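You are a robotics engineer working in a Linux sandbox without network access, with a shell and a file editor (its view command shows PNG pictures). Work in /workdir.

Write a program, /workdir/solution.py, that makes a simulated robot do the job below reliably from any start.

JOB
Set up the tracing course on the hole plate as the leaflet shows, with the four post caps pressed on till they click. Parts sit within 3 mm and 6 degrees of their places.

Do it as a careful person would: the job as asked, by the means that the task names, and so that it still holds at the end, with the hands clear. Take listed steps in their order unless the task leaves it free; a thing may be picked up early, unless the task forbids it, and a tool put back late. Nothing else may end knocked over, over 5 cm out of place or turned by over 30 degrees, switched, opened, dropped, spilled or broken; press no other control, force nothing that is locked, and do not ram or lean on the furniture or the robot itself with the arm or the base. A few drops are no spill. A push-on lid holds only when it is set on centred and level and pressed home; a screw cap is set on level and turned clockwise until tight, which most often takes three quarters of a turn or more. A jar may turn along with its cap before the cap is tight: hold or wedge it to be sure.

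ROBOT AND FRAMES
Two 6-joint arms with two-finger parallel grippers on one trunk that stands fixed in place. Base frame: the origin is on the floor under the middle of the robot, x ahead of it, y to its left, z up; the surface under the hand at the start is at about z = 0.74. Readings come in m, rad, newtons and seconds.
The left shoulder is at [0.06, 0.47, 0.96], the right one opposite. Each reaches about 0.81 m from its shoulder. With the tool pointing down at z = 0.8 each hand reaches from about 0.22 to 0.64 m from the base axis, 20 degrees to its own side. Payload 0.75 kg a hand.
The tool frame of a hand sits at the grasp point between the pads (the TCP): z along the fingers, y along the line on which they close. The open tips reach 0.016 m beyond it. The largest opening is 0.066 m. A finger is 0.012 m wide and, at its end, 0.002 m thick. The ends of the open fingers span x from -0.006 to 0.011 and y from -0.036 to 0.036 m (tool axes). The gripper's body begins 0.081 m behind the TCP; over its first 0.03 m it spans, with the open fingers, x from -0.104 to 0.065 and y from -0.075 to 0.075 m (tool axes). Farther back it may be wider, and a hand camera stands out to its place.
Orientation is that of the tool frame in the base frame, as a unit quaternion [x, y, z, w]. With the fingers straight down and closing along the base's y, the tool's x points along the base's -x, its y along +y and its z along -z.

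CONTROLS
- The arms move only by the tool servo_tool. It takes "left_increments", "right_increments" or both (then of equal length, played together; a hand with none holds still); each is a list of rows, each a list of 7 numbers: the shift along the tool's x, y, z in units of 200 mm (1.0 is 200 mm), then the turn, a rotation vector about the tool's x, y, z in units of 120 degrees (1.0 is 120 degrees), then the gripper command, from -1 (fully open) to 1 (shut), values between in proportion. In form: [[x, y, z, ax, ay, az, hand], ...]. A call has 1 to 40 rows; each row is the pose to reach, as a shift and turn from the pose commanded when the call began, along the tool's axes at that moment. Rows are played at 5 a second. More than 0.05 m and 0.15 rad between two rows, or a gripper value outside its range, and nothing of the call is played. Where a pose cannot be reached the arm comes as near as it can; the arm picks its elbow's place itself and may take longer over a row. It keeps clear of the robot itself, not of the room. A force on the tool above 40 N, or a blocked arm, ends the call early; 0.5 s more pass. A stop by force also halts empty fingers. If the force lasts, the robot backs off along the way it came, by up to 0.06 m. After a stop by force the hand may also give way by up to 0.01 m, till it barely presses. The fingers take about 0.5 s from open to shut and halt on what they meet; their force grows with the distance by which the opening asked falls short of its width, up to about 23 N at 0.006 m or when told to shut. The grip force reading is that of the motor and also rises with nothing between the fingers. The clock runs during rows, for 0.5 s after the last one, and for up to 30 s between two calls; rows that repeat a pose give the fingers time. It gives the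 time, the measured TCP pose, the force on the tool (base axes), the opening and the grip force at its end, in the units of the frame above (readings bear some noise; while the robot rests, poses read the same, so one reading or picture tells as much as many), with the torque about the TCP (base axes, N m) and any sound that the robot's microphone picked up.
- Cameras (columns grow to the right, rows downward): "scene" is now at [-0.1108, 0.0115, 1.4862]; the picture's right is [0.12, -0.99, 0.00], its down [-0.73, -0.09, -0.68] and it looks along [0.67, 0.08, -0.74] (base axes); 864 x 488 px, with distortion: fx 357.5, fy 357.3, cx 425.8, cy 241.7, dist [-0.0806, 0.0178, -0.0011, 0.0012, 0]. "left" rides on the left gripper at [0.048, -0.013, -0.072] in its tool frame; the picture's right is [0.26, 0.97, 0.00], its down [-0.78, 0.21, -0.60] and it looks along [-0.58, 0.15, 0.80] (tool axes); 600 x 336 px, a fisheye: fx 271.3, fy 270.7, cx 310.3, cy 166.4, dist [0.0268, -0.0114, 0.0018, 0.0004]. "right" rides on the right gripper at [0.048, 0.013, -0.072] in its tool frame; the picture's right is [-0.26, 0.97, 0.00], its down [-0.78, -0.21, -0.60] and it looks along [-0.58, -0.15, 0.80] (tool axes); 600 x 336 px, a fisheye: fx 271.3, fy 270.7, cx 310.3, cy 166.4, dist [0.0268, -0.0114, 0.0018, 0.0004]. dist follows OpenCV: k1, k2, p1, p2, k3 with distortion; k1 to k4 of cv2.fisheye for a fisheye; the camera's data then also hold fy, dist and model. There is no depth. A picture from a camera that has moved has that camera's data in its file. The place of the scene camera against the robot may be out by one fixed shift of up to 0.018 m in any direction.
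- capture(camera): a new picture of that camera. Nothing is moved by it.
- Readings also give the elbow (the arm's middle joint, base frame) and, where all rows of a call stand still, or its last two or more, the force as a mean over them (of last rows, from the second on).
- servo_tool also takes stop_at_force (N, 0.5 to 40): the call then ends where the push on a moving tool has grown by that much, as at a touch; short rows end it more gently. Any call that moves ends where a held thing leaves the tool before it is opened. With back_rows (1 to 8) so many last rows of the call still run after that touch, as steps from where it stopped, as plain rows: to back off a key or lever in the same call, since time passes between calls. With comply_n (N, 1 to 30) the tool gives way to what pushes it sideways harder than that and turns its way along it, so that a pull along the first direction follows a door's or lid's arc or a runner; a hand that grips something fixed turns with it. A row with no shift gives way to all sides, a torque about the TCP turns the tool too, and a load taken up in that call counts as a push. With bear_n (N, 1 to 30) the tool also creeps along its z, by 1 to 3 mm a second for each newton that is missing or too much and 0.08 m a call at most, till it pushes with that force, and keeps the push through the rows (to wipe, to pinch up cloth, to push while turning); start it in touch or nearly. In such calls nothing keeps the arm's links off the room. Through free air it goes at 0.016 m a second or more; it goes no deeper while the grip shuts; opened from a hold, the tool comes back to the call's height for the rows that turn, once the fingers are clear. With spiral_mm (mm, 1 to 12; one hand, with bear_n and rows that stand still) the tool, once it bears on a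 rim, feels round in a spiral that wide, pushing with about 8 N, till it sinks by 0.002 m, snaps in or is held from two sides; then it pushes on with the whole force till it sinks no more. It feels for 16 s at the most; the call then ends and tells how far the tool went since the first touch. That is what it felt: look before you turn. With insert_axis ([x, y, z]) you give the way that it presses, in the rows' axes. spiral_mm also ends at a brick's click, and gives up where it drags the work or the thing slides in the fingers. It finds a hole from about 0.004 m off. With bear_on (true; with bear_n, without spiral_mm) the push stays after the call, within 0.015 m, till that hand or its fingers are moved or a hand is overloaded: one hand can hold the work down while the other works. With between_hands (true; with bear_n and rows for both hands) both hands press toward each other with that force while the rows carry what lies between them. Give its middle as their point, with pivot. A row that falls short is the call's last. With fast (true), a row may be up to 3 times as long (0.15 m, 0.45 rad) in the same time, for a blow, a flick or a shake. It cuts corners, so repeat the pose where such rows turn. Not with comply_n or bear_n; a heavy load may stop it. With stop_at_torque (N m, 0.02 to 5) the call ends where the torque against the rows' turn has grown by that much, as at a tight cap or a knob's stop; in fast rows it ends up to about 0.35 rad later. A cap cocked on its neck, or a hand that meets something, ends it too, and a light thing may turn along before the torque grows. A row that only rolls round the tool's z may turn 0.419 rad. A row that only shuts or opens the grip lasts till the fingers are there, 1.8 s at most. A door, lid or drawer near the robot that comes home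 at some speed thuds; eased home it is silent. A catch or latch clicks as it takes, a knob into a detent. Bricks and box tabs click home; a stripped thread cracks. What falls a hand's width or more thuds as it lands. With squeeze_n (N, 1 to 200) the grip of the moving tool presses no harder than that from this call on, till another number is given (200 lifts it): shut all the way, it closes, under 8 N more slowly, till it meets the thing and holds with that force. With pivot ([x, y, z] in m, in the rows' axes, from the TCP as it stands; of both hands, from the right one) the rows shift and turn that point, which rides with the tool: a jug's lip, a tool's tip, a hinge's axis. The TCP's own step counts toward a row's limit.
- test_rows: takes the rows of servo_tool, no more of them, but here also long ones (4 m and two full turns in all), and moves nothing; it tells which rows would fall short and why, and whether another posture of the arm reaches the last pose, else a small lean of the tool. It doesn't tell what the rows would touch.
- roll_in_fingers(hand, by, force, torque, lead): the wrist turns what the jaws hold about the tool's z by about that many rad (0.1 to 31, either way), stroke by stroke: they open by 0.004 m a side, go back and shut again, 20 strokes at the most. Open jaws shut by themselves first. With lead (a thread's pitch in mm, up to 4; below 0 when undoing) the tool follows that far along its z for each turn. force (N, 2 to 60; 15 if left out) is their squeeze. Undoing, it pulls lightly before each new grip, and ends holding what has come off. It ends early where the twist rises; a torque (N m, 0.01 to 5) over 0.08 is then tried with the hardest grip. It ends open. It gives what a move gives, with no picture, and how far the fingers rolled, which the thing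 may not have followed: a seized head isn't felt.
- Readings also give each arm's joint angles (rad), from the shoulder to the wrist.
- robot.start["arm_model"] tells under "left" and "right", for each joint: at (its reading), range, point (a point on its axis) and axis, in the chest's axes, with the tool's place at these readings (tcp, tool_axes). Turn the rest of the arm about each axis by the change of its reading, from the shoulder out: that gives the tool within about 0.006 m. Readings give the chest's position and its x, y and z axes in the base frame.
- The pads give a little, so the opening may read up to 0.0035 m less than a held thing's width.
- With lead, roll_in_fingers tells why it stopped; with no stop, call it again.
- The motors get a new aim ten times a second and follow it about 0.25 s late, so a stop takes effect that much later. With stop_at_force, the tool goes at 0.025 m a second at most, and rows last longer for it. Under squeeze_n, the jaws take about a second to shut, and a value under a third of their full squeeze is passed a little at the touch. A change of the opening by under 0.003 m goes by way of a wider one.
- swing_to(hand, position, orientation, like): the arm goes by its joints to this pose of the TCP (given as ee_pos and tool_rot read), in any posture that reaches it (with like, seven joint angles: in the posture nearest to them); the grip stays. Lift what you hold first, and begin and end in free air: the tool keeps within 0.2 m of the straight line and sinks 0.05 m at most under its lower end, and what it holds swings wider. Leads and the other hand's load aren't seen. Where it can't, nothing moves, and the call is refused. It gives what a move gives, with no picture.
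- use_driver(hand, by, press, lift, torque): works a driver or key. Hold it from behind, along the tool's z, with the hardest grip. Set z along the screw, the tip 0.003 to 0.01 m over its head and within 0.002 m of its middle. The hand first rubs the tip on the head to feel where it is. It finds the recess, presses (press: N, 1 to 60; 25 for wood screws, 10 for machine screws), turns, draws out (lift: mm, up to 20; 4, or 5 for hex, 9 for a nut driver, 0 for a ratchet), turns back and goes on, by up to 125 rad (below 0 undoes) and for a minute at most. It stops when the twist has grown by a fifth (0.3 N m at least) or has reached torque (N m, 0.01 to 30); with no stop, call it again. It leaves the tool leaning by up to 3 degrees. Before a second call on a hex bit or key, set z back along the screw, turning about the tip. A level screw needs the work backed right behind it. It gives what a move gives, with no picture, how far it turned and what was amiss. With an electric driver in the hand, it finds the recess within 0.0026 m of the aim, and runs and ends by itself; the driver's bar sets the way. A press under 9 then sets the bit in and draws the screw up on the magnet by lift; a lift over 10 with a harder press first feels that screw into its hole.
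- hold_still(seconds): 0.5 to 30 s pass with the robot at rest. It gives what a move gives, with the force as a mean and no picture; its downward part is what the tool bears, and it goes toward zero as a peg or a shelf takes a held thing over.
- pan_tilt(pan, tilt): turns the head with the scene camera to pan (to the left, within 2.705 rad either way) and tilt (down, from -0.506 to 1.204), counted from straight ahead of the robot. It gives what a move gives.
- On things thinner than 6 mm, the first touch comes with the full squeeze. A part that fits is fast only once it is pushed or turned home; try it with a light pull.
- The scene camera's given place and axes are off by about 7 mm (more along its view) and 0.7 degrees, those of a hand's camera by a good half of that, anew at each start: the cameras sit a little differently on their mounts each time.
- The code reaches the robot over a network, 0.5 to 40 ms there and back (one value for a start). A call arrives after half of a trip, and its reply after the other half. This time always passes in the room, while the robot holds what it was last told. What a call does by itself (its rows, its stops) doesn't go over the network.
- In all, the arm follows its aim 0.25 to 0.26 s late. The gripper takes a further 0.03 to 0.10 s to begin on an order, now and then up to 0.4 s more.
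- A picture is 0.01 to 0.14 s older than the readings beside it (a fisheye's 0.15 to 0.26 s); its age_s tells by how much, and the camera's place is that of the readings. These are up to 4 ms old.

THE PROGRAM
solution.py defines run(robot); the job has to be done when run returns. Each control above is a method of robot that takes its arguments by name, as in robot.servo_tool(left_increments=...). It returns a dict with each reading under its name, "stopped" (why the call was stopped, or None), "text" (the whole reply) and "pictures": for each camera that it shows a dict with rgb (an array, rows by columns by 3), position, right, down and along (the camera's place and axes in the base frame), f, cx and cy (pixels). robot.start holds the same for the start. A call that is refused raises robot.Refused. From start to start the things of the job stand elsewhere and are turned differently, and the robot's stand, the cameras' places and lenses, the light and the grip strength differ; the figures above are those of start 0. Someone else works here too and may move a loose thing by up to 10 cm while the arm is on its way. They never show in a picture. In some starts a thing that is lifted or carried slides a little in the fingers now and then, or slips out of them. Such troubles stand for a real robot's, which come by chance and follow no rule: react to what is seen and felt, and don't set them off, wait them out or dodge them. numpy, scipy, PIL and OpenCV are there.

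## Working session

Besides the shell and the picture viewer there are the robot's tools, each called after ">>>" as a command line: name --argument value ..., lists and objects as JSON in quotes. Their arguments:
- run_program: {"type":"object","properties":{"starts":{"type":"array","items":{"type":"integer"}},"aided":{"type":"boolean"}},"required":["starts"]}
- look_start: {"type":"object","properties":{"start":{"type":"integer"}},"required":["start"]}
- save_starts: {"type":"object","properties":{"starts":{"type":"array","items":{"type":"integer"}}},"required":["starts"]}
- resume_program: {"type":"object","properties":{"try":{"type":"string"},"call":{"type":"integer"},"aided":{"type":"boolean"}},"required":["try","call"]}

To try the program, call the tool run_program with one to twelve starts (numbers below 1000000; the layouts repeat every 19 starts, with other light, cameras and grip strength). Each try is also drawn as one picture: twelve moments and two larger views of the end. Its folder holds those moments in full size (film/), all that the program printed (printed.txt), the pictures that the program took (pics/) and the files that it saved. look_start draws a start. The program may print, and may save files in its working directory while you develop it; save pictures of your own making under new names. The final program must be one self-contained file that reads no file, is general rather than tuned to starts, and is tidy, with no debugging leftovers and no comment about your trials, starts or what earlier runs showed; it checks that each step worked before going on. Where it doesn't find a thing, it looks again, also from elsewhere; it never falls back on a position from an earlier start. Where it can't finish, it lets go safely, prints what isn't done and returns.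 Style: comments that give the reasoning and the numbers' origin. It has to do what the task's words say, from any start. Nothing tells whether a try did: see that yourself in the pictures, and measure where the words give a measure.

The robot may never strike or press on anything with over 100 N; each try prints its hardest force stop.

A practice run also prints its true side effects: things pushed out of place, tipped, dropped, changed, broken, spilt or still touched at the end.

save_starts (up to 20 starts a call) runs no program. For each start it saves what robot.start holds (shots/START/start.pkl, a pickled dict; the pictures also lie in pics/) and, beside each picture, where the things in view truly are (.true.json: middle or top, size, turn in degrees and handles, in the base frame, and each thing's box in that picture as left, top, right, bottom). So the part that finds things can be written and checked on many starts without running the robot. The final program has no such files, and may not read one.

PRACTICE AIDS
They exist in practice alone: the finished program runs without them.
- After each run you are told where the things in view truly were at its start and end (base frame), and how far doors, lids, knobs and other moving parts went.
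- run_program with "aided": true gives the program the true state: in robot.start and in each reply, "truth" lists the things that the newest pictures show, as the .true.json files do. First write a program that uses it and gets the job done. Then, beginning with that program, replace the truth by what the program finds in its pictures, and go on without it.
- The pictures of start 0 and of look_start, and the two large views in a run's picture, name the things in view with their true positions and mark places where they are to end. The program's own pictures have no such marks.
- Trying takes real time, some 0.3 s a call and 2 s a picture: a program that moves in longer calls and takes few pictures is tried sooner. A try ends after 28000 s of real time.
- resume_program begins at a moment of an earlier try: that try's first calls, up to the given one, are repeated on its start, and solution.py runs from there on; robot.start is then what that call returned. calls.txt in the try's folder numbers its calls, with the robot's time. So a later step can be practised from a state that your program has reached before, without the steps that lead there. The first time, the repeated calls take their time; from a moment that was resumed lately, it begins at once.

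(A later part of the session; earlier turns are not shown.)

```bash
cd /workdir/dev; wc -l src/*.py dlog.py; ls /workdir/runs | tail -20; df -h /workdir | tail -1
```

```text
   16 src/00_head.py
  132 src/10_geom.py
  115 src/20_view.py
  177 src/30_plate.py
  204 src/40_arm.py
   33 src/45_calib.py
  110 src/50_shapes.py
   88 src/52_parts.py
   73 src/55_fit.py
  100 src/60_bench.py
  177 src/65_plan.py
  150 src/70_search.py
  356 src/80_work.py
   52 src/90_run.py
   86 dlog.py
 1869 total
009_start6
010_start13
011_start13
012_start0
012_start1
012_start10
012_start15
012_start16
012_start18
012_start4
012_start5
012_start7
012_start8
013_start3
014_start0
014_start1
014_start10
014_start18
014_start2
014_start4
/dev/vda        252G  2.3G   79G   3% /
```

```bash
cd /workdir/dev; cat src/80_work.py src/90_run.py
```

```text
# ---------------------------------------------------------------- looking round

def facing(side, point, tilt, turn=0.0):
    """Tool axes that lean by tilt away from the shoulder towards a point, turned by turn."""
    return tool_axes(heading(point - shoulder(side)) + turn, tilt)


def vantage(arm, point, distance):
    """A comfortable pose from which the hand's camera has a point in front of the fingers."""
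    for tilt in (0, -0.15, 0.15, -0.3, 0.3, 0.45, 0.6, 0.75):
        axes = facing(arm.side, point, tilt)
        sight = axes @ unit([-0.28, -0.08 * SIDES[arm.side], 0.96])
        tool = Pose(point - distance * sight - axes @ arm.cal.mount.p, axes)
        if strain(arm.cal, tool) < 0.8:
            break
    return tool


class Lookout:
    """Gets to know the arms and the bench."""

    # Tilt, turn and distance of the views that calibrate an arm; between them all joints move.
    CALIBRATION_VIEWS = [(0.1, 0, 0.22), (0.0, -0.9, 0.14), (0.45, -0.6, 0.12), (0.5, 0, 0.25),
                         (0.45, 0.6, 0.12), (0.0, 0.9, 0.14), (-0.25, 0, 0.16), (0.25, 0, 0.1)]
    # In front of the fingers a view covers 0.15 m by 0.5 m, so these show all that is in reach twice.
    SWEEP = {side: [(x, ys[0]) for x in (0.27, 0.39, 0.51, 0.62)] + [(x, ys[1]) for x in (0.59, 0.48, 0.37, 0.25)]
             for side, ys in (('right', (-0.43, -0.2)), ('left', (0.3, 0.05)))}

    def __init__(self, robot):
        self.robot = robot
        self.arms = {side: Arm(robot, side) for side in SIDES}
        self.bench = None
        self.doubts = []            # where a closer look did not bear out a find

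    @property
    def height(self):
        return self.bench.safe_height() if self.bench else 0.87

    def use(self, side):
        """One arm works at a time, with the other one parked."""
        for other in self.arms.values():
            if other.side != side:
                other.park(self.height)
        return self.arms.get(side)

    def plate_from_afar(self):
        """The plate to within a few centimetres, by the head's camera."""
        self.use(None)
        for pan, tilt in ((-0.1, 0.9), (0.25, 0.75), (-0.4, 1.05)):
            self.robot.pan_tilt(pan=pan, tilt=tilt)
            picture = self.robot.capture(camera='scene')['pictures']['scene']
            plate = find_plate(View(picture, given_camera(picture)))
            if plate is not None:
                return plate
        raise Mishap('the hole plate is not to be seen')

    def calibrate(self):
        """Both hands look at the plate's holes from all round; that gives their errors and its place."""
        plate, sightings, views = self.plate_from_afar(), [], []
        for side in SIDES:
            arm = self.use(side)
            for tilt, turn, distance in self.CALIBRATION_VIEWS:
                axes = facing(side, plate.p, tilt, turn)
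                tool = Pose(plate.p - distance * axes @ arm.cal.mount.R[:, 2], axes)
                tool.p[2] = max(tool.p[2], 0.89)
                for _ in range(30):
                    if strain(arm.cal, tool) > 1:
                        tool.p += 0.01 * unit((shoulder(side) - tool.p) * [1, 1, 0])
                arm.travel(tool, self.height)
                view = arm.look()
                match = match_holes(view, plate, 0.03 if any(seen[0] == side for seen in sightings) else 0.08)
                if match is not None:
                    sightings.append((side, arm.q, plate.inv() * match[2]))
                    views.append(view)
                    plate = calibrate(self.arms, plate, sightings)
            if sum(seen[0] == side for seen in sightings) < 4:
                raise Mishap(f'the {side} hand does not see the holes of the plate')
        for view, (_, _, camera) in zip(views, sightings):
            view.pose = plate * camera
        self.bench = Bench(right_way_round(views, plate))

    def sweep(self, shift):
        views = []
        for side in sorted(SIDES, key=lambda side: self.arms[side].parked):
            arm = self.use(side)
            for x, y in self.SWEEP[side]:
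                arm.travel(vantage(arm, np.array([x, y, TABLE_Z]) + shift, 0.28), self.height)
                views.append(arm.look())
        return views

    def follow_plate(self, views):
        """Finds the plate in these views; if it is far from where it was, the head's camera helps."""
        bench = self.bench
        near = sorted(views, key=lambda view: np.linalg.norm(view.pose.p + [0.1, 0, 0] - bench.plate.p))[:4]
        for far in (False, True):
            guess = self.plate_from_afar() if far else bench.plate
            found = [plate for plate in (plate_in(view, guess, 0.05) for view in near) if plate is not None]
            for plate in found:
                if sum(np.linalg.norm(plate.p - other.p) < 6 * MM for other in found) > max(1, len(found) / 2):
                    return bench.move_plate(right_way_round(near, plate) if far else plate)
        raise Mishap('the hole plate is not to be seen')

    def survey(self, shift=np.zeros(3)):
        """Looks the whole bench over: checks the loose parts known so far and seeks the others."""
        bench, views = self.bench, self.sweep(shift)
        self.follow_plate(views)
        survey = Survey(views, (0.17, 0.76), (-0.66, 0.52))
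        bench.boards = survey.boards()
        bench.front = survey.front_edge(min(pose.p[0] - np.abs(pose.R[0, :2]) @ size / 2 for pose, size in bench.decks[1:] or bench.decks) - 0.02)
        for part in [part for part in bench.parts if part.step is None]:
            part.pose, score = refine(views, part.kind, part.pose)
            if score < FOUND:
                bench.parts.remove(part)
        for kind in (ARCH, WAVE, ZIGZAG, START_CONE, FINISH_CONE, BALL, TEACH, CAP, POST, RING):
            lacking = sum(step.kind is kind for step in COURSE) - sum(part.kind is kind for part in bench.parts)
            if lacking:
                bench.parts += survey.find(kind, bench.decks, bench.parts, lacking, self.doubts)
        bench.complete()


# ---------------------------------------------------------------- handling a part

SEEN = 0.42         # likeness that confirms a part where it is expected; bare ground scores under 0.35


def spot(view, kind, pose, reach):
    """A part's pose in one close view, if it is within reach of pose; else None."""
    shifts, scores = score_grid([view], kind, pose, reach, 1.2 * MM)
    pose = pose.shifted(shifts[np.argmax(scores - 0.05 * np.sum(shifts ** 2, axis=1) / reach ** 2)])
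    spread = play(kind, pose) * ([0.5, 0.5, 0.4, 1, 1, 0.4] if kind.family == 'contour' else 0.6)
    pose = fit_shape([view], shape_at(kind, pose), pose, spread)[0]
    return pose if score_grid([view], kind, pose, 0.6 * MM, 0.6 * MM)[1].max() > SEEN else None


def spot_in_hand(view, arm, kind, held):
    """The pose of the held part in the tool's frame. It may have slid or swung between the pads."""
    tool, best = arm.tool, (-np.inf, held)
    slides = level_grid(*[(-7 * MM, 7.5 * MM)] * 2, 0, 1 * MM).reshape(-1, 3)[:, [0, 2, 1]]
    for swing in np.array([0, 4, -4, 8, -8, 13, -13]) * DEG:
        swung = Pose(PAD, rot_y(swing)) * Pose(-PAD) * held
        scores = likeness(view, kind, tool * swung, slides @ tool.R.T)[0]
        scores -= 0.02 * np.linalg.norm(slides, axis=1) / (2 * MM) + 0.025 * np.sqrt(abs(swing) / (4 * DEG))
        if scores.max() > best[0]:
            best = (scores.max(), swung.shifted(slides[scores.argmax()]))
    # The pads leave it free only to slide along them and to swing about the line on which they close.
    spread = np.array([1.5 * MM, 1.5 * MM, 1.2 * MM, 1.2 * DEG, 3 * DEG, 1.2 * DEG * (kind.family == 'contour')])
    return tool.inv() * fit_shape([view], kind.shape, tool * best[1], spread, (6, 4, 3, 2, 1.5))[0]


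class Carry:
    """One leg of a part's way: picking it up, carrying it and putting it down."""

    def __init__(self, lookout, part, leg, step=None):
        self.bench, self.height, self.doubts = lookout.bench, lookout.height, lookout.doubts
        self.part, self.kind, self.leg, self.step = part, part.kind, leg, step
        self.arm = lookout.use(leg.side)
        self.held = None            # the part's pose in the tool's frame
        self.lens = None            # any view from this hand, to work out what others would show
        self.on_plate = self.bench.on_plate(leg.target)
        self.local = self.bench.plate.inv() * leg.target
        self.sink = step.sink if step else PEG * (self.on_plate and self.kind.pegged)

    def pick(self):
        """Grips and lifts the part; False if it has shifted enough to call for a new plan."""
        arm, leg, kind = self.arm, self.leg, self.kind
        arm.travel(arm.backed_off(leg.source * leg.grip, self.height), self.height, leg.openings[0])
        self.lens = arm.look()
        pose = spot(self.lens, kind, leg.source, 0.01)
        if pose is None:
            self.doubts.append(self.part.middle)
            self.bench.parts.remove(self.part)
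            raise Mishap(f'the {kind.name} is not where it was')
        self.part.pose = pose
        if np.linalg.norm(pose.p - leg.source.p) > 6 * MM:
            return False
        arm.travel(pose * leg.grip, self.height)
        arm.line((pose * leg.grip).shifted(0.02 * UP), 0.02)
        for _ in range(3):
            arm.settle(pose * leg.grip)
            pose = spot(arm.look(), kind, pose, 4 * MM)
            if pose is None:
                raise Mishap(f'the {kind.name} is not between the fingers')
            off = np.abs((pose * leg.grip).to_local(arm.tool.p))
            if np.all(off < [1.8 * MM, 1.3 * MM, 2 * MM]):
                break
        self.part.pose = pose
        # Closing centres the part between the pads and squares it to them.
        held = arm.tool.inv() * pose
        tilt = heading((held.R @ leg.grip.R)[[2, 0], 2])
        middle = leg.grip.to_world(PAD)
        axes = rot_y(tilt) @ leg.grip.R.T
        self.held = Pose(held.to_world(middle) * [1, 0, 1] - axes @ middle, axes)
        arm.set_opening(0)
        self.check_grip()
        arm.load = self.held.to_world(kind.skin)
        arm.line(arm.tool.shifted(0.024 * UP), 0.008)
        return True

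    def check_grip(self):
        """The pads give, so the opening reads up to 3.5 mm less than the part's width."""
        if not -5 * MM < self.arm.gap - self.kind.width < 2 * MM:
            raise Mishap(f'the {self.kind.name} is not in the grip')

    def aim(self, seat, above=0.0):
        return seat.shifted(above * UP) * self.held.inv()

    def look(self):
        """Sees how the part sits in the hand; returns the view, with the part masked out."""
        arm = self.arm
        view = arm.look()
        self.check_grip()
        self.held = spot_in_hand(view, arm, self.kind, self.held)
        arm.load = self.held.to_world(self.kind.skin)
        view.free[cv2.dilate(paint(view, self.kind.shape.pieces, arm.tool * self.held), disc(2)) > 0] = 0
        return view

    def seat_in(self, view):
        """The part's seat by this close view, in which the plate's holes show up the arm's last errors."""
        if not self.on_plate:
            return self.leg.target
        seat = plate_close_up(view, self.bench.plate) * self.local
        return Pose(seat.p, rot_z(heading(seat.R[:, 0])))

    def overviews(self, tool, part=None):
        """Safe poses near a tool pose; first those that show most holes of the plate, and the part if given."""
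        arm, bench, lens = self.arm, self.bench, self.lens
        hand = paint(lens, fingers(arm.gap), lens.pose * arm.cal.mount.inv())
        if self.held is not None:
            hand |= paint(lens, self.kind.shape.pieces, lens.pose * arm.cal.mount.inv() * self.held)
        clear = np.uint8(cv2.dilate(hand, disc(10)) == 0)
        clear[:10] = 0
        holes = bench.plate.to_world(HOLE_POINTS)
        others = [other for other in bench.parts if bench.on_plate(other.pose) and other is not self.part]
        level = rot_z(heading(tool.R[:, 1]))
        ranked = []
        for across, back, rise in itertools.product((0, -0.04, 0.04), (0, -0.03, 0.03, 0.06), (0, 0.04)):
            pose = arm.backed_off(tool, bench.safe_height() + rise).shifted(level @ [across, back, 0])
            camera = within_reach(arm.side, pose) * arm.cal.mount
            seen = sample(clear, lens.project(holes, camera), cv2.INTER_NEAREST) > 0
            for other in others:
                seen &= ~other.kind.shape.hides(other.pose.to_local(holes), other.pose.to_local(camera.p))
            merit = min(seen.sum(), 7) - 25 * np.linalg.norm([across, back, rise])
            if part is not None:
                skin = part.pose.to_world(part.kind.skin)
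                merit += 12 * sample(clear, lens.project(skin, camera), cv2.INTER_NEAREST).mean()
            ranked.append((merit, pose))
        return [pose for _, pose in sorted(ranked, key=lambda entry: -entry[0])]

    def bring(self):
        """Carries the part to just above its seat; returns that seat."""
        arm, bench, seat = self.arm, self.bench, self.leg.target
        if self.on_plate:
            for tool in self.overviews(self.aim(seat))[:3]:
                arm.travel(tool, self.height)
                plate = plate_in(self.look(), bench.plate, 0.025)
                if plate is not None:
                    break
            if plate is None or np.linalg.norm((plate * self.local).p - seat.p) > 0.02:
                raise Mishap('the hole plate is not where it was')
            bench.move_plate(plate)
            seat = bench.plate * self.local
        arm.travel(self.aim(seat), self.height)
        arm.line(self.aim(seat, self.sink + 0.025), 0.02)
        arm.settle(self.aim(seat, self.sink + 0.01), 1.5 * MM, 2 * MM, 2)
        return self.seat_in(self.look())

    def thread(self, seat):
        """Gets a peg into its hole or a part onto its stems; returns the seat as it was felt.

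        The plate slides under a few newtons, so the part is never dragged over it: it is let down
        gently, and if it does not sink in it is lifted and tried at the likeliest place that is left.
        """
        arm = self.arm
        offsets = level_grid(*[(-4.5 * MM, 4.6 * MM)] * 2, 0, 0.3 * MM).reshape(-1, 3)
        chance = np.exp(-np.sum(offsets ** 2, axis=1) / (2 * (1.2 * MM) ** 2))
        catches = np.exp(-np.sum((offsets[:, None] - offsets) ** 2, axis=2) / (2 * (0.9 * MM) ** 2))
        for attempt in range(10):
            trial = seat.shifted(offsets[np.argmax(catches @ chance)])
            arm.settle(self.aim(trial, self.sink + 5 * MM), 1 * MM, 2 * MM, 3)
            arm.line(self.aim(trial, self.sink - 6 * MM), 3 * MM)
            if self.kind.family == 'contour':       # with one end on a stem's tip it swings in the fingers
                self.look()
            pose = arm.tool * self.held
            miss = pose.p - seat.p
            if miss[2] + 0.06 * abs(pose.R[2, 0]) * (self.kind.family == 'contour') < self.sink - 3 * MM:
                return seat.shifted(miss * [1, 1, 0])
            chance *= 1 - 0.9 * np.exp(-(np.sum((offsets - miss * [1, 1, 0]) ** 2, axis=1) / (1.5 * MM) ** 2) ** 2)
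            arm.line(self.aim(trial, self.sink + 6 * MM), 6 * MM)
            if attempt % 3 == 2:
                seat = self.seat_in(self.look())
        raise Mishap(f'the {self.kind.name} does not go in')

    def press(self, seat):
        """Lowers the part till it rests on its seat. A cap is pressed on till it is heard to click."""
        arm = self.arm
        for push in (0, 2, 4, 7, 10, 14, 18) if self.kind is CAP and self.step else (0, 2):
            arm.line(self.aim(seat), 4 * MM, push=push)
            depth = (arm.tool * self.held).p[2] - seat.p[2]
            done = 'heard' in arm.reply['text'] if self.kind is CAP and self.step else depth < 1.8 * MM
            if done:
                break
        if push:
            arm.line(arm.tool)
        return done

    def release(self, seat):
        """Lets go, draws back and looks; returns the part's pose if it is on its seat, else None."""
        arm, kind = self.arm, self.kind
        self.part.pose = seat
        arm.set_opening(self.leg.openings[1])
        arm.load, self.held = arm.load[:0], None
        tool = arm.tool
        arm.line(tool.shifted(0.03 * UP), 0.01)
        arm.travel(self.overviews(tool, self.part)[0], self.bench.safe_height())
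        view = arm.look()
        if self.on_plate:
            self.bench.move_plate(plate_in(view, self.bench.plate, 0.015) or self.bench.plate)
            seat = self.seat_in(view)
        if not self.sink:
            return spot(view, kind, seat, 8 * MM)
        # In a hole or on stems it can only be too high, or lean a little.
        heights = np.arange(-2, self.sink / MM + 4) * MM
        pose = seat.shifted(heights[np.argmax(likeness(view, kind, seat, np.outer(heights, UP))[0] - 4 * np.abs(heights))] * UP)
        spread = np.array([0.5 * MM, 0.5 * MM, 2 * MM, 0.7 * DEG, 0.7 * DEG, 0])
        pose = fit_shape([view], shape_at(kind, pose), pose, spread, (3, 2, 1.5))[0]
        self.part.pose = (self.bench.plate * self.local) * (seat.inv() * pose)
        score = score_grid([view], kind, pose, 0.6 * MM, 0.6 * MM)[1].max()
        return self.part.pose if score > SEEN - 0.07 and np.linalg.norm(pose.p - seat.p) < 2.5 * MM else None

    def put(self):
        seat = self.bring()
        if self.sink:
            seat = self.thread(seat)
        home = self.press(seat)
        pose = self.release(seat)
        if self.step and self.kind is CAP:
            pose = self.part.pose if home else None
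        if pose is None:
            raise Mishap(f'the {self.kind.name} is not on its seat')
        self.part.pose = self.bench.place(self.step) if self.step else pose
        self.part.step = self.step

    def give_up(self):
        """After a mishap: whatever is still held is set down where it came from, and the hand lifted clear."""
        arm = self.arm
        if self.held is not None and arm.gap > self.kind.width / 2 and len(arm.load):
            home = self.part.pose
            arm.travel(self.aim(home), self.height)
            arm.line(self.aim(home, 0.02), 0.02)
            arm.settle(self.aim(home, 0.016))
            arm.line(self.aim(home), 3 * MM)
        arm.load = arm.load[:0]
        arm.set_opening(max(self.leg.openings))
        arm.line(arm.raised(arm.tool, self.height), 0.015)


# ---------------------------------------------------------------- the job

class Job(Lookout):
    def open_steps(self):
        done = [part.step for part in self.bench.parts]
        return [step for step in COURSE if step not in done]

    def route(self, part, step):
        cals = {side: arm.cal for side, arm in self.arms.items()}
        return Planner(self.bench, cals, part).route(self.bench.place(step))

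    def next_move(self):
        """The part, step and legs to go on with. Of like steps the farthest comes first, while there is room."""
        bench, steps = self.bench, self.open_steps()
        step = max((step for step in steps if step.kind is steps[0].kind),
                   key=lambda step: min(np.linalg.norm(bench.place(step).p - shoulder(side)) for side in SIDES))
        parts = [part for part in bench.parts if part.kind is step.kind and part.step is None]
        if not parts:
            raise Mishap(f'no {step.kind.name} is to be seen')
        for part in sorted(parts, key=lambda part: (not bench.on_plate(part.pose), np.linalg.norm(part.pose.p - bench.plate.p))):
            legs = self.route(part, step)
            if legs:
                return part, step, legs
        raise Mishap(f'there is no way to bring the {step.name}')

    def work(self):
        part, step, legs = self.next_move()
        carry = Carry(self, part, legs[0], step if len(legs) == 1 else None)
        try:
            if carry.pick():
                carry.put()
        except Mishap:
            carry.give_up()
            raise


def run(robot):
    job = Job(robot)
    job.calibrate()
    job.survey()
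    mishaps = 0
    while job.open_steps() and mishaps < 5:
        try:
            job.work()
        except Mishap as mishap:
            print('Looking again:', mishap)
            mishaps += 1
            job.survey()
    job.use(None)
    print('Not done:', [step.name for step in job.open_steps()])
```

```bash
cd /workdir/dev; cat src/00_head.py src/10_geom.py src/40_arm.py src/45_calib.py
```

```text
"""Set up the tracing course on the hole plate."""
import itertools

import cv2
import numpy as np
from scipy.optimize import least_squares
from scipy.spatial import ConvexHull, cKDTree
from scipy.spatial.transform import Rotation

MM = 0.001
DEG = np.pi / 180
UP = np.array([0.0, 0.0, 1.0])
TABLE_Z = 0.74
DECK_Z = 0.762          # top of the hole plate and of both part boards (22 mm thick)


# ---------------------------------------------------------------- geometry

def unit(v):
    v = np.asarray(v, float)
    return v / (np.linalg.norm(v, axis=-1, keepdims=True) + 1e-12)


def rot_y(a):
    c, s = np.cos(a), np.sin(a)
    return np.array([[c, 0, s], [0, 1, 0], [-s, 0, c]])


def rot_z(a):
    c, s = np.cos(a), np.sin(a)
    return np.array([[c, -s, 0], [s, c, 0], [0, 0, 1]])


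def rot_vec(v):
    return cv2.Rodrigues(np.asarray(v, float))[0]


def vec_of(rot):
    return Rotation.from_matrix(rot).as_rotvec()


def wrap(a):
    return (a + np.pi) % (2 * np.pi) - np.pi


def heading(v):
    return np.arctan2(v[1], v[0])


class Pose:
    """A frame: its origin p and its axes, the columns of R."""

    def __init__(self, p=(0, 0, 0), R=None):
        self.p = np.array(p, float)
        self.R = np.eye(3) if R is None else np.array(R, float)

    def __mul__(self, other):
        return Pose(self.p + self.R @ other.p, self.R @ other.R)

    def inv(self):
        return Pose(-self.R.T @ self.p, self.R.T)

    def to_world(self, points):
        return np.asarray(points, float) @ self.R.T + self.p

    def to_local(self, points):
        return (np.asarray(points, float) - self.p) @ self.R

    def shifted(self, by):
        return Pose(self.p + by, self.R)

    def nudged(self, x):
        """Shifted by x[:3] and turned about its own origin by x[3:], both in the parent's axes."""
        return Pose(self.p + x[:3], rot_vec(x[3:]) @ self.R)

    def towards(self, other, share):
        turn = rot_vec(share * vec_of(self.R.T @ other.R))
        return Pose(self.p + share * (other.p - self.p), self.R @ turn)


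def tool_axes(yaw, tilt):
    """Fingers down, their ends leaning by tilt towards the heading yaw; the camera trails."""
    return rot_z(yaw) @ rot_y(-tilt) @ np.diag([-1.0, 1.0, -1.0])


# ---------------------------------------------------------------- kinematics
# Link lengths: robot.start["arm_model"] with all joints turned back to zero. The arms are
# mirror images, so the waist and both rolls count the other way on the left.

SIDES = {'left': -1.0, 'right': 1.0}
UPPER_ARM = np.array([0.0595, 0.0, 0.3])
FOREARM = 0.3
HAND = 0.1998
JOINT_LOW = np.array([-3.054, -1.815, 0.035, -3.054, -1.832, -3.054])
JOINT_HIGH = np.array([3.054, 1.2217, 3.106, 3.054, 2.199, 3.054])


def shoulder(side):
    return np.array([0.06, -0.47 * SIDES[side], 0.96])


def joint_frames(side, q):
    """Elbow, wrist, the six joint axes and the tool's pose."""
    s = SIDES[side]
    waist = rot_z(s * q[0])
    upper = waist @ rot_y(q[1])
    fore = upper @ rot_y(q[2])
    rolled = fore @ rot_z(s * q[3])
    tool = rolled @ rot_y(q[4]) @ rot_z(s * q[5])
    elbow = shoulder(side) + upper @ UPPER_ARM
    wrist = elbow + FOREARM * fore[:, 2]
    axes = np.array([s * UP, waist[:, 1], waist[:, 1], s * fore[:, 2], rolled[:, 1], s * tool[:, 2]])
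    return elbow, wrist, axes, Pose(wrist + HAND * tool[:, 2], tool)


def forward(side, q):
    return joint_frames(side, q)[3]


def jacobian(side, q, point=None):
    """Shift of a point on the tool (the TCP by default) and turn of the tool, per joint."""
    elbow, wrist, axes, tool = joint_frames(side, q)
    pivots = np.array([shoulder(side), shoulder(side), elbow, wrist, wrist, wrist])
    return np.vstack([np.cross(axes, (tool.p if point is None else point) - pivots).T, axes.T])


def inverse(side, pose):
    """Joint angles with the elbow up and the wrist bent forward; None beyond the arm's length."""
    s = SIDES[side]
    wrist = pose.p - HAND * pose.R[:, 2] - shoulder(side)
    upper, crank = np.linalg.norm(UPPER_ARM), np.arctan2(UPPER_ARM[0], UPPER_ARM[2])
    cos_bend = (wrist @ wrist - upper ** 2 - FOREARM ** 2) / (2 * upper * FOREARM)
    if abs(cos_bend) > 1:
        return None
    bend = np.arccos(cos_bend)
    waist = heading(wrist)
    lift = (np.arctan2(np.hypot(wrist[0], wrist[1]), wrist[2]) - crank
            - np.arctan2(FOREARM * np.sin(bend), upper + FOREARM * np.cos(bend)))
    w = (rot_z(waist) @ rot_y(lift + bend + crank)).T @ pose.R
    return np.array([s * waist, lift, bend + crank, s * np.arctan2(w[1, 2], w[0, 2]),
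                     np.arccos(np.clip(w[2, 2], -1, 1)), s * np.arctan2(w[2, 1], -w[2, 0])])


def within_reach(side, pose):
    """The pose, drawn towards the shoulder as far as it takes to keep the elbow a little bent."""
    wrist = pose.p - HAND * pose.R[:, 2] - shoulder(side)
    beyond = np.hypot(*wrist[:2]) - np.sqrt(max(0.602 ** 2 - wrist[2] ** 2, 0))
    return pose.shifted(-max(beyond, 0) * unit(wrist * [1, 1, 0]))
# ---------------------------------------------------------------- one arm

OPEN = 0.066
COMPLIANCE = np.array([0.36, 0.27, 0.1, 0.5, 0.5, 0.5]) * DEG       # of each joint, per N m


class Mishap(Exception):
    """Something is not as it was believed to be; the bench has to be looked over again."""


def gravity_load(side, q):
    """Torque of the arm's own weight on each joint (N m), for links of about 0.8 kg."""
    elbow, wrist, axes, tool = joint_frames(side, q)
    base = shoulder(side)
    weights = np.array([0.7 * elbow + 0.3 * base, 0.55 * wrist + 0.45 * elbow, (wrist + tool.p) / 2])
    force = -9.81 * np.outer([0.8, 0.75, 0.85], UP)
    return np.array([axes[j] @ np.cross(weights[first:] - pivot, force[first:]).sum(axis=0) for j, (first, pivot)
                     in enumerate([(0, base), (0, base), (1, elbow), (2, wrist), (2, wrist), (2, wrist)])])


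class Calibration:
    """What lies between an arm's motor readings and the true place of its tool and camera."""

    # Joint zeros (the tool is 2 to 6 degrees from its reading), the camera's shift and turn on
    # its mount (4 mm, 0.4 degrees), and the give of shoulder, elbow and wrist per N m of load.
    SPREAD = np.r_[np.array([1.5, 1.0, 1.0, 3, 3, 3]) * DEG, [4 * MM] * 3, [0.4 * DEG] * 3,
                   np.array([0.05, 0.15, 0.3]) * DEG]

    def __init__(self, side, x=None):
        self.side = side
        self.x = np.zeros(len(self.SPREAD)) if x is None else x
        s = SIDES[side]
        axes = np.array([[-0.26 * s, 0.97, 0], [-0.78, -0.21 * s, -0.6], [-0.58, -0.15 * s, 0.8]]).T
        self.mount = Pose([0.048, 0.013 * s, -0.072], Rotation.from_matrix(axes).as_matrix()).nudged(self.x[6:12])

    def bend(self, load):
        """True minus read joint angles."""
        give = self.x[[12, 12, 13, 14, 14, 14]]
        return self.x[:6] + give * (load - [0, 8.0, 3.5, 0, 0, 0])

    def tool(self, q, load=None):
        return forward(self.side, q + self.bend(gravity_load(self.side, q) if load is None else load))

    def motors(self, pose):
        """The readings at which the tool truly has this pose, or None."""
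        q = inverse(self.side, pose)
        return None if q is None else q - self.bend(gravity_load(self.side, q))


class Arm:
    def __init__(self, robot, side):
        self.robot, self.side = robot, side
        self.cal = Calibration(side)
        self.opening = OPEN                 # the opening last asked for
        self.trim = np.zeros((2, 6))        # learnt extra lag of each joint, going down and going up
        self.way = np.zeros(6)              # the direction in which each joint was last driven
        self.load = np.zeros((0, 3))        # points on what the hand holds, in the tool's frame
        self.parked = False
        self.white = None
        self.take(robot.start)
        self.commanded = self.read_pose()

    def read_pose(self):
        return Pose(self.reply[self.side + '_ee_pos'],
                    Rotation.from_quat(self.reply[self.side + '_tool_rot']).as_matrix())

    def take(self, reply):
        """Notes a reply. Joint angles come in steps of 1 mrad, so the finer TCP reading refines them."""
        self.reply = reply
        q = np.delete(reply[self.side + '_joint angles'], 2)
        read, model = self.read_pose(), forward(self.side, q)
        weight = 1 / np.repeat([0.12 * MM, 0.0008], 3)
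        system = np.vstack([jacobian(self.side, q) * weight[:, None], np.eye(6) / 0.0005])
        gap = np.r_[read.p - model.p, vec_of(read.R @ model.R.T)] * weight
        self.q = q + np.linalg.lstsq(system, np.r_[gap, np.zeros(6)], rcond=None)[0]

    @property
    def tool(self):
        return self.cal.tool(self.q)

    @property
    def gap(self):
        return self.reply[self.side + '_opening']

    def lag(self, q, way):
        """Reading minus command of joints that are driven in the direction way (0: left at rest).

        The joints sag and have friction, both growing with their load; the figures were measured
        by stepping each joint to and fro, and trim follows what differs on the day.
        """
        load = gravity_load(self.side, q)
        sag = np.array([0, 0.165 * load[1], 0.1 * load[2], 0, 0.25 + 0.6 * load[4], 0]) * DEG
        friction = np.array([0.22, 0.11 * load[1], 0.19 * load[2], 0.1, 0.12, 0.3]) * DEG
        up, down = sag - friction + self.trim[1], sag + friction + self.trim[0]
        return np.where(way > 0, up, np.where(way < 0, down, (up + down) / 2))

    def drive(self, poses, opening=None, **options):
        """Plays commanded poses as rows. A stop by force or a lost load raises Mishap."""
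        self.opening = self.opening if opening is None else opening
        grip = float(np.clip(1 - 2 * self.opening / OPEN, -1, 1))
        for first in range(0, len(poses), 40):
            steps = [self.commanded.inv() * pose for pose in poses[first:first + 40]]
            rows = [[*map(float, step.p / 0.2), *map(float, vec_of(step.R) / (120 * DEG)), grip] for step in steps]
            self.take(self.robot.servo_tool(**{self.side + '_increments': rows}, **options))
            self.commanded = poses[first:first + 40][-1]
            if self.reply['stopped']:
                self.commanded = self.read_pose()
                raise Mishap(f"the {self.side} arm was stopped: {self.reply['stopped']}")

    def follow(self, joints, push=0.0, **options):
        """Drives through these motor angles, each command led by the lag its joint will have.

        With push (N) the commands are also led by what the joints give when the tool presses
        down that hard; a command that only lies lower would make the tool skid outwards.
        """
        poses, last, at = [], self.commanded, self.q
        for q in joints:
            self.way = np.where(np.abs(q - at) > 0.04 * DEG, np.sign(q - at), 0)
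            at = np.where(self.way != 0, q, at)
            command = q - self.lag(q, self.way) - COMPLIANCE * jacobian(self.side, q)[2] * push
            pose = forward(self.side, np.clip(command, JOINT_LOW + 0.002, JOINT_HIGH - 0.002))
            step = last.inv() * pose
            count = int(max(np.linalg.norm(step.p) / 0.048, np.linalg.norm(vec_of(step.R)) / 0.145)) + 1
            poses += [last.towards(pose, (k + 1) / count) for k in range(count)]
            last = pose
        self.drive(poses, **options)

    def motors(self, pose):
        return self.cal.motors(within_reach(self.side, pose))

    def line(self, goal, step=0.03, **options):
        """Moves the tool straight to a true pose."""
        start = self.tool
        count = int(max(np.linalg.norm(goal.p - start.p) / step,
                        np.linalg.norm(vec_of(start.R.T @ goal.R)) / 0.1)) + 1
        self.follow([self.motors(start.towards(goal, (k + 1) / count)) for k in range(count)], **options)

    def settle(self, goal, level=0.8 * MM, height=1.2 * MM, tries=4, step=0.012):
        """Goes to a pose in free air till it is this near. What the joints miss goes into their lag."""
        for _ in range(tries):
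            self.line(goal, step)
            miss = np.clip(self.q - self.motors(goal), -0.5 * DEG, 0.5 * DEG)
            for j in np.nonzero(self.way)[0]:
                self.trim[int(self.way[j] > 0), j] += 0.6 * miss[j]
            self.trim = np.clip(self.trim, -1.2 * DEG, 1.2 * DEG)
            off = self.tool.p - goal.p
            if np.hypot(*off[:2]) < level and abs(off[2]) < height:
                break

    def lowest(self, tool):
        return tool.to_world(np.r_[hand_skin(self.gap), self.load])[:, 2].min()

    def raised(self, tool, height):
        """The pose, lifted till hand and load are above that height."""
        return tool.shifted(max(0.0, height - self.lowest(tool)) * UP)

    def backed_off(self, tool, height):
        """The pose, drawn back along the fingers till hand and load are above that height."""
        return tool.shifted(max(0.0, height - self.lowest(tool)) * tool.R[:, 2] / tool.R[2, 2])

    def travel(self, goal, height, opening=None):
        """Rises to that height and goes by the joints to the goal, or as near above it as that allows."""
        self.parked = False
        if self.lowest(self.tool) < height - 8 * MM:
            self.line(self.raised(self.tool, height), 0.02)
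        start, end = self.q, self.motors(self.raised(goal, height))
        count = int(np.max(np.abs(end - start) / [0.06, 0.06, 0.08, 0.12, 0.12, 0.12])) + 1
        joints = [start + (end - start) * (k + 1) / count for k in range(count)]
        for q in joints:
            while self.lowest(forward(self.side, q + self.cal.x[:6])) < height - 5 * MM:
                q[1] -= 0.005
        self.follow(joints, opening=opening)

    def swing(self, goal):
        """A move by the robot's own planner; it also pins the commanded pose down anew."""
        q = self.motors(goal)
        self.way = np.sign(q - self.q)
        q = q - self.lag(q, self.way)
        pose = forward(self.side, q)
        self.take(self.robot.swing_to(hand=self.side, position=pose.p.tolist(), like=np.insert(q, 2, 0).tolist(),
                                      orientation=Rotation.from_matrix(pose.R).as_quat().tolist()))
        self.commanded = self.read_pose() if self.reply['stopped'] else pose

    def park(self, height):
        """Out of the other arm's way and of the head camera's view."""
        if not self.parked:
            home = Pose([0.33, -0.48 * SIDES[self.side], 1.03], tool_axes(0, 0))
            if self.tool.p[2] < 0.95:
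                self.travel(home.shifted(-0.02 * UP), height)
            self.swing(home)
            self.parked = True

    def set_opening(self, opening):
        self.drive([self.commanded], opening)

    def look(self):
        """A picture from the hand, fingers masked out. It is up to 0.26 s old, so the arm rests first."""
        self.take(self.robot.hold_still(seconds=0.5))
        picture = self.robot.capture(camera=self.side)['pictures'][self.side]
        if self.white is None:
            self.white = white_of(picture)
        view = View(picture, self.tool * self.cal.mount, self.white)
        view.free[cv2.dilate(paint(view, fingers(self.gap), self.tool), disc(4)) > 0] = 0
        return view
# ---------------------------------------------------------------- calibration on the plate

def calibrate(arms, plate, sightings):
    """Fits both arms' calibrations and the plate's place to all holes seen; returns the plate.

    A sighting is (side, motor angles, camera pose in the plate's frame). Play in the gears leaves about
    0.1 degrees per joint unexplained, so each picture counts as one camera pose that good.
    """
    size = len(Calibration.SPREAD)
    sides = list(arms)
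    loads = [gravity_load(side, q) for side, q, _ in sightings]
    error = np.repeat([0.45 * MM, 0.12 * DEG], 3)

    def unpack(x):
        cals = {side: Calibration(side, x[k * size:(k + 1) * size] * Calibration.SPREAD)
                for k, side in enumerate(sides)}
        return cals, plate.nudged(np.r_[x[-3:-1] * 0.05, 0, 0, 0, x[-1] * 0.1])

    def residuals(x):
        cals, moved = unpack(x)
        parts = [x]
        for (side, q, camera), load in zip(sightings, loads):
            model, seen = cals[side].tool(q, load) * cals[side].mount, moved * camera
            parts.append(np.r_[model.p - seen.p, cv2.Rodrigues(model.R @ seen.R.T)[0].ravel()] / error)
        return np.concatenate(parts)

    start = np.r_[np.concatenate([arms[side].cal.x / Calibration.SPREAD for side in sides]), 0, 0, 0]
    cals, plate = unpack(least_squares(residuals, start, loss='soft_l1', f_scale=2.5, max_nfev=15).x)
    for side in sides:
        arms[side].cal = cals[side]
    return plate
```

```bash
cd /workdir/dev; cat src/52_parts.py src/55_fit.py src/60_bench.py
```

```text
# ---------------------------------------------------------------- the parts and the leaflet
# Sizes are in mm and were measured on close-up pictures. A part's frame has its origin in the
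# middle of its underside, z up and, for a contour, x along the bar.

class Kind:
    """One sort of part. It has its colour up to the height tinted, most of it about the height middle."""

    def __init__(self, name, family, pieces, colour, tinted, middle, width, grips):
        self.name, self.family, self.colour = name, family, colour
        self.tinted, self.middle, self.width = tinted * MM, middle * MM, width * MM
        self.grips = np.array(grips) * MM       # heights at which the pads may hold it, best first
        self.shape = Shape(pieces)
        self.skin = self.shape.skin(4 * MM)
        self.height = self.skin[:, 2].max()
        self.pegged = family in ('pin', 'post')
        # In a hole the peg does not show.
        self.seated_shape = Shape(pieces[1:]) if self.pegged else self.shape


def pin(name, colour, tinted, middle, *head):
    body = [(9.3, 14), (9.9, 14.6), (9.9, 27.4), (9.3, 28)]
    return Kind(name, 'pin', lathe(PEG_PROFILE, body, *head), colour, tinted, middle, 20, (23, 25.5, 21, 27.5))


def contour(name, colour, half_wire):
    """A bar with a hole near each end and a 5 mm wire, symmetric about the middle, on two collars."""
    path = np.array(half_wire + [(-x, z) for x, z in half_wire[-2::-1]])
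    knots = [lathe(ball_profile(2.5, z, 4), count=8)[0] + [x * MM, 0, 0] for x, z in path]
    marks = [lathe(profile, count=16)[0] + [side * x * MM, 0, 0] for side in (-1, 1)
             for x, profile in ((60, [(4.5, 8), (4.5, 8.05)]), (35.5, [(4.3, 8), (4.3, 10)]))]
    wire = [np.concatenate(pair) for pair in zip(knots, knots[1:])]
    return Kind(name, 'contour', [slab(142, 22, 0, 8, 7)] + marks + wire, colour, 8.02, 4, 22, (5.5, 7.5))


PEG = 14 * MM               # length of the 8 mm peg under each pin and post
PEG_PROFILE = [(3, 0), (4, 1), (4, 14)]
START_CONE = pin('start cone', 'green', 58, 27, [(9, 28), (0.6, 58)])
FINISH_CONE = pin('finish cone', 'red', 58, 27, [(9, 28), (0.6, 58)])
BALL = pin('gauge ball', 'black', 28.1, 19, [(3, 28), (3, 47)], ball_profile(10, 56))
TEACH = pin('teach point', 'brass', 70, 26, [(3.9, 28), (3.9, 53), (0.3, 70)])
POST = Kind('post', 'post', lathe(PEG_PROFILE, [(8.4, 14), (9, 14.6), (9, 43.4), (8.4, 44)],
                                  [(4, 44), (4, 69.5), (3.2, 71.3), (2, 72)]), 'polished steel', 72, 32, 18, (33, 38, 27))
ZIGZAG = contour('zigzag contour', 'black', [(35.5, 10), (35.5, 52), (32, 58), (15, 32), (0, 62)])
WAVE = contour('wave contour', 'blue', [(35.5, 10), (35, 32), (30, 52), (22, 59.5), (13, 50), (0, 33)])
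ARCH = contour('arch contour', 'red', [(35.5, 10), (35.5, 35), (32, 50), (24, 61), (13, 67.5), (0, 69.5)])
RING = Kind('ring', 'ring', lathe([(9.9, 0), (9.9, 8)], [(4.5, 8), (4.5, 8.05)]), 'steel', 8.02, 4, 20, (7.8,))
CAP = Kind('cap', 'cap', lathe([(8.9, 0), (8.9, 14), (6.5, 18)]), 'orange', 18, 9, 18, (10, 12, 14))

STEM_TOP = 58 * MM          # of a post above the plate; its shoulder is at 30 mm


class Step:
    """One part's place: its holes and the height of its underside above the plate."""

    def __init__(self, kind, holes, height):
        self.kind, self.holes, self.height = kind, holes.split(), height * MM
        self.name = f"{kind.name} at {'-'.join(self.holes)}"
        self.sink = PEG if kind.pegged else STEM_TOP - self.height      # from the first touch to its seat


# The leaflet in its order. Like parts that follow each other are in one of its pictures.
COURSE = [Step(START_CONE, 'A2', -14), Step(FINISH_CONE, 'F3', -14), Step(BALL, 'D3', -14), Step(TEACH, 'C2', -14),
          *[Step(POST, hole, -14) for hole in ('B1', 'E1', 'B4', 'E4')],
          Step(ZIGZAG, 'B4 E4', 30), Step(WAVE, 'B1 E1', 30), Step(ARCH, 'B1 B4', 38),
          *[Step(RING, hole, 38) for hole in ('E1', 'E4')],
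          *[Step(CAP, hole, 47) for hole in ('B1', 'E1', 'B4', 'E4')]]

PLATE_SIZE = np.array([0.25, 0.18])
BOARD_SIZE = np.array([0.25, 0.21])
BOARD = Shape([slab(*BOARD_SIZE / MM, -22, 0, 5)])


class Part:
    def __init__(self, kind, pose):
        self.kind, self.pose = kind, pose
        self.step = None            # the step of the leaflet that it has been put in place for

    @property
    def middle(self):
        return self.pose.to_world(self.kind.middle * UP)


def shape_at(kind, pose):
    """What shows of a part at this pose."""
    in_hole = abs(pose.p[2] - (DECK_Z - PEG)) < 4 * MM and pose.R[2, 2] > 0.9
    return kind.seated_shape if in_hole else kind.shape


# ---------------------------------------------------------------- fitting a shape to pictures

def edge_strength(view, pixels, normals):
    """Relative change of colour per pixel across a line with these normals."""
    change = sample(view.slope_x, pixels) * normals[..., :1] + sample(view.slope_y, pixels) * normals[..., 1:]
    return np.sqrt(np.sum(change ** 2, axis=-1))


def find_edges(view, pixels, normals, reach):
    """For each point of an outline: how far out along its normal the edge lies, and a weight."""
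    steps = np.linspace(-reach, reach, int(8 * reach) + 1)
    strength = edge_strength(view, pixels[:, None] + steps[:, None] * normals[:, None], normals[:, None])
    is_peak = (strength[:, 1:-1] >= strength[:, :-2]) & (strength[:, 1:-1] > strength[:, 2:])
    merit = is_peak * np.sqrt(strength[:, 1:-1]) * np.exp(-(steps[1:-1] / reach) ** 2)
    best, rows = merit.argmax(axis=1) + 1, np.arange(len(pixels))
    before, peak, after = (strength[rows, best + k] for k in (-1, 0, 1))
    finer = np.clip(0.5 * (after - before) / np.maximum(2 * peak - before - after, 1e-9), -0.5, 0.5)
    weight = (merit.max(axis=1) > 0) * peak ** 2 / (peak ** 2 + 0.03 ** 2)
    return steps[best] + finer * (steps[1] - steps[0]), weight


def fit_shape(views, shape, start, spread, reaches=(4, 3, 2, 1.5)):
    """Moves a shape onto its edges in the views; returns its pose and the share of its outline found.

    spread gives the uncertainty of start: three shifts and three turns along the part's own axes.
    """
    x, found = np.zeros(6), 0.0

    def place(values):
        return start * Pose().nudged(values * spread)

    for reach in reaches:
        slopes, gaps, weights = [], [], []
        for view in views:
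            points, pixels, normals = outline(view, shape, place(x))
            seen = view.shows(pixels)
            points, pixels, normals = points[seen], pixels[seen], normals[seen]
            gap, weight = find_edges(view, pixels, normals, reach)
            moved = [view.project(place(x + 0.01 * e).to_world(points)) - pixels for e in np.eye(6)]
            slopes.append(np.sum(np.array(moved) * normals, axis=2).T / 0.01)
            gaps.append(gap)
            weights.append(weight)
        slope, gap, weight = map(np.concatenate, (slopes, gaps, weights))
        if len(gap) < 6:
            return start, 0.0
        step = np.zeros(6)
        for width in (reach, reach / 2, reach / 4, reach / 4):
            trust = weight / (1 + ((gap - slope @ step) / width) ** 2) ** 2 / 0.8 ** 2
            step = np.linalg.solve((slope.T * trust) @ slope + np.eye(6), (slope.T * trust) @ gap - x)
        x = x + step
        found = np.mean(weight * (np.abs(gap - slope @ step) < 0.8))
    return place(x), found


def likeness(view, kind, pose, shifts):
    """How well (0 to 1) a part fits a picture at each of these shifts, and the share of it that is in view.

    Half of the score is for edges along its outline, half for its colour inside and not outside.
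    """
    size = view.focal[0] * kind.width / np.linalg.norm(pose.p - view.pose.p)
    points, _, normals = outline(view, shape_at(kind, pose), pose, max(2.0, size / 6))
    pixels = view.project(pose.to_world(points)[None] + shifts[:, None])
    seen = view.shows(pixels)
    strength = edge_strength(view, pixels, normals[None])
    sharp = strength / (strength + 0.04)
    edges = np.sum(seen * sharp, axis=1) / (seen.sum(axis=1) + 3)
    tinted = seen & (points[:, 2] <= kind.tinted)
    inside, outside = (sample(view.colour(kind.colour), pixels + normals * step * max(1.5, size / 12)) for step in (-1, 1))
    # Steel looks like the table and the plate, so in front of those only its edges speak for it.
    colour = inside * (1 - (1 - sharp if 'steel' in kind.colour else 0.8) * outside)
    return (edges + np.sum(tinted * colour, axis=1) / (tinted.sum(axis=1) + 3)) / 2, seen.mean(axis=1)


# ---------------------------------------------------------------- the bench and the room on it

# What stands 8 mm proud of the boards, in a board's frame (x away from the robot): the blocks
# under the contours and the pegs for the rings on one, the pegs for the caps on the other.
CONTOUR_RACK = np.array([(x + along, y + across, 8) for x in (-21, 34, 89) for y in (-42, 42)
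                         for along in range(-16, 17, 4) for across in (-4, 4)]
                        + [(-88 + a, y + b, 8) for y in (-35, 35) for a in (-2, 2) for b in (-2, 2)]) * MM
CAP_RACK = np.array([(-80 + a, y + b, 8) for y in (-75, -25, 25, 75) for a in (-2, 2) for b in (-2, 2)]) * MM


def on_deck(decks, points, margin=0.0):
    """Whether points lie over the plate or a board; a deck is (pose, size)."""
    over = np.zeros(np.shape(points)[:-1], bool)
    for pose, size in decks:
        over |= np.all(np.abs(pose.to_local(points)[..., :2]) < size / 2 + margin, axis=-1)
    return over


class Bench:
    """Where everything is, as far as we know."""

    def __init__(self, plate):
        self.plate, self.boards = plate, []
        self.front = np.inf             # x of the table's front edge
        self.back = np.inf              # x of the foot of the leaflet, at the least
        self.racks = np.zeros((0, 3))
        self.parts = []

    @property
    def decks(self):
        return [(self.plate, PLATE_SIZE)] + [(board, BOARD_SIZE) for board in self.boards]

    def complete(self):
        """Adds what follows from the parts' places: which rack is on which board, and the free depth."""
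        caps = np.array([part.pose.p for part in self.parts if part.kind in (POST, CAP)]).reshape(-1, 3)
        self.racks = self.racks[:0]
        for board in self.boards:
            has_caps = on_deck([(board, BOARD_SIZE)], caps).any()
            self.racks = np.r_[self.racks, board.to_world(CAP_RACK if has_caps else CONTOUR_RACK)]
        depths = [pose.p[0] + np.abs(pose.R[0, :2]) @ size / 2 for pose, size in self.decks]
        self.back = max(depths + [part.middle[0] + 0.02 for part in self.parts])

    def place(self, step):
        """The pose that a step of the leaflet asks for."""
        holes = np.array([HOLES[name] for name in step.holes])
        return self.plate * Pose(holes.mean(axis=0) + step.height * UP, rot_z(heading(holes[-1] - holes[0])))

    def on_plate(self, pose):
        return bool(on_deck(self.decks[:1], pose.p)) and pose.p[2] > DECK_Z - PEG - 4 * MM

    def move_plate(self, plate):
        """The plate was seen elsewhere; what stands on it has gone along."""
        plate = Pose([*plate.p[:2], DECK_Z], rot_z(heading(plate.R[:, 0])))
        change = plate * self.plate.inv()
        for part in self.parts:
            if self.on_plate(part.pose):
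                part.pose = change * part.pose
        self.plate = plate

    def points(self, without=None):
        """Points all over everything that stands on the table and the decks."""
        return np.concatenate([self.racks, self.plate.to_world(NAME_BAR)]
                              + [part.pose.to_world(part.kind.skin) for part in self.parts if part is not without])

    def safe_height(self):
        """Above this nothing is in the way; a contour on its board, the tallest loose thing, ends at 0.842."""
        return max(0.842, self.points()[:, 2].max()) + 0.018

    def ground(self, points, margin=0.0):
        return np.where(on_deck(self.decks, points, margin), DECK_Z, TABLE_Z)


FINGER_SHAPE, BODY_SHAPE = Shape(FINGER), Shape(HAND_BODY)
FINGER_SKIN, BODY_SKIN = FINGER_SHAPE.skin(6 * MM), BODY_SHAPE.skin(15 * MM)


def hand_skin(gap):
    return np.concatenate([BODY_SKIN] + [(FINGER_SKIN + [0, gap / 2, 0]) * [1, sign, 1] for sign in (-1, 1)])


def tightness(bench, points, tool, gap):
    """How near the hand comes to the points or the ground: 0 with room to spare, inf if it may touch.

    The fingers are placed by sight to about a millimetre, and the body's outline is known to
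    about 3 mm; the cost is 1 at twice that. Only the fingertips may skim the ground.
    """
    local = tool.to_local(points)
    local = local[(np.abs(local[:, 1]) < 0.1) & (np.abs(local[:, 0] + 0.025) < 0.11) & (local[:, 2] < 0.03)]
    folded = np.c_[local[:, 0], np.abs(local[:, 1]) - gap / 2, local[:, 2]]
    hand = tool.to_world(hand_skin(gap))
    above = hand[:, 2] - bench.ground(hand, 3 * MM)
    body = hand[:len(BODY_SKIN)]
    finger_room = FINGER_SHAPE.distance(folded[np.abs(folded[:, 0]) < 0.045]).min(initial=1) / MM
    body_room = min(BODY_SHAPE.distance(local[local[:, 2] < -0.05]).min(initial=1), above[:len(body)].min(),
                    np.min(bench.back + 0.6 * (body[:, 2] - TABLE_Z) - body[:, 0])) / (3 * MM)  # the leaflet leans back
    if finger_room < 0.7 or body_room < 0.5 or above.min() < 0.6 * MM:
        return np.inf
    return np.exp(0.9 * (2 - finger_room)) + np.exp(1.2 * (2 - body_room))
```

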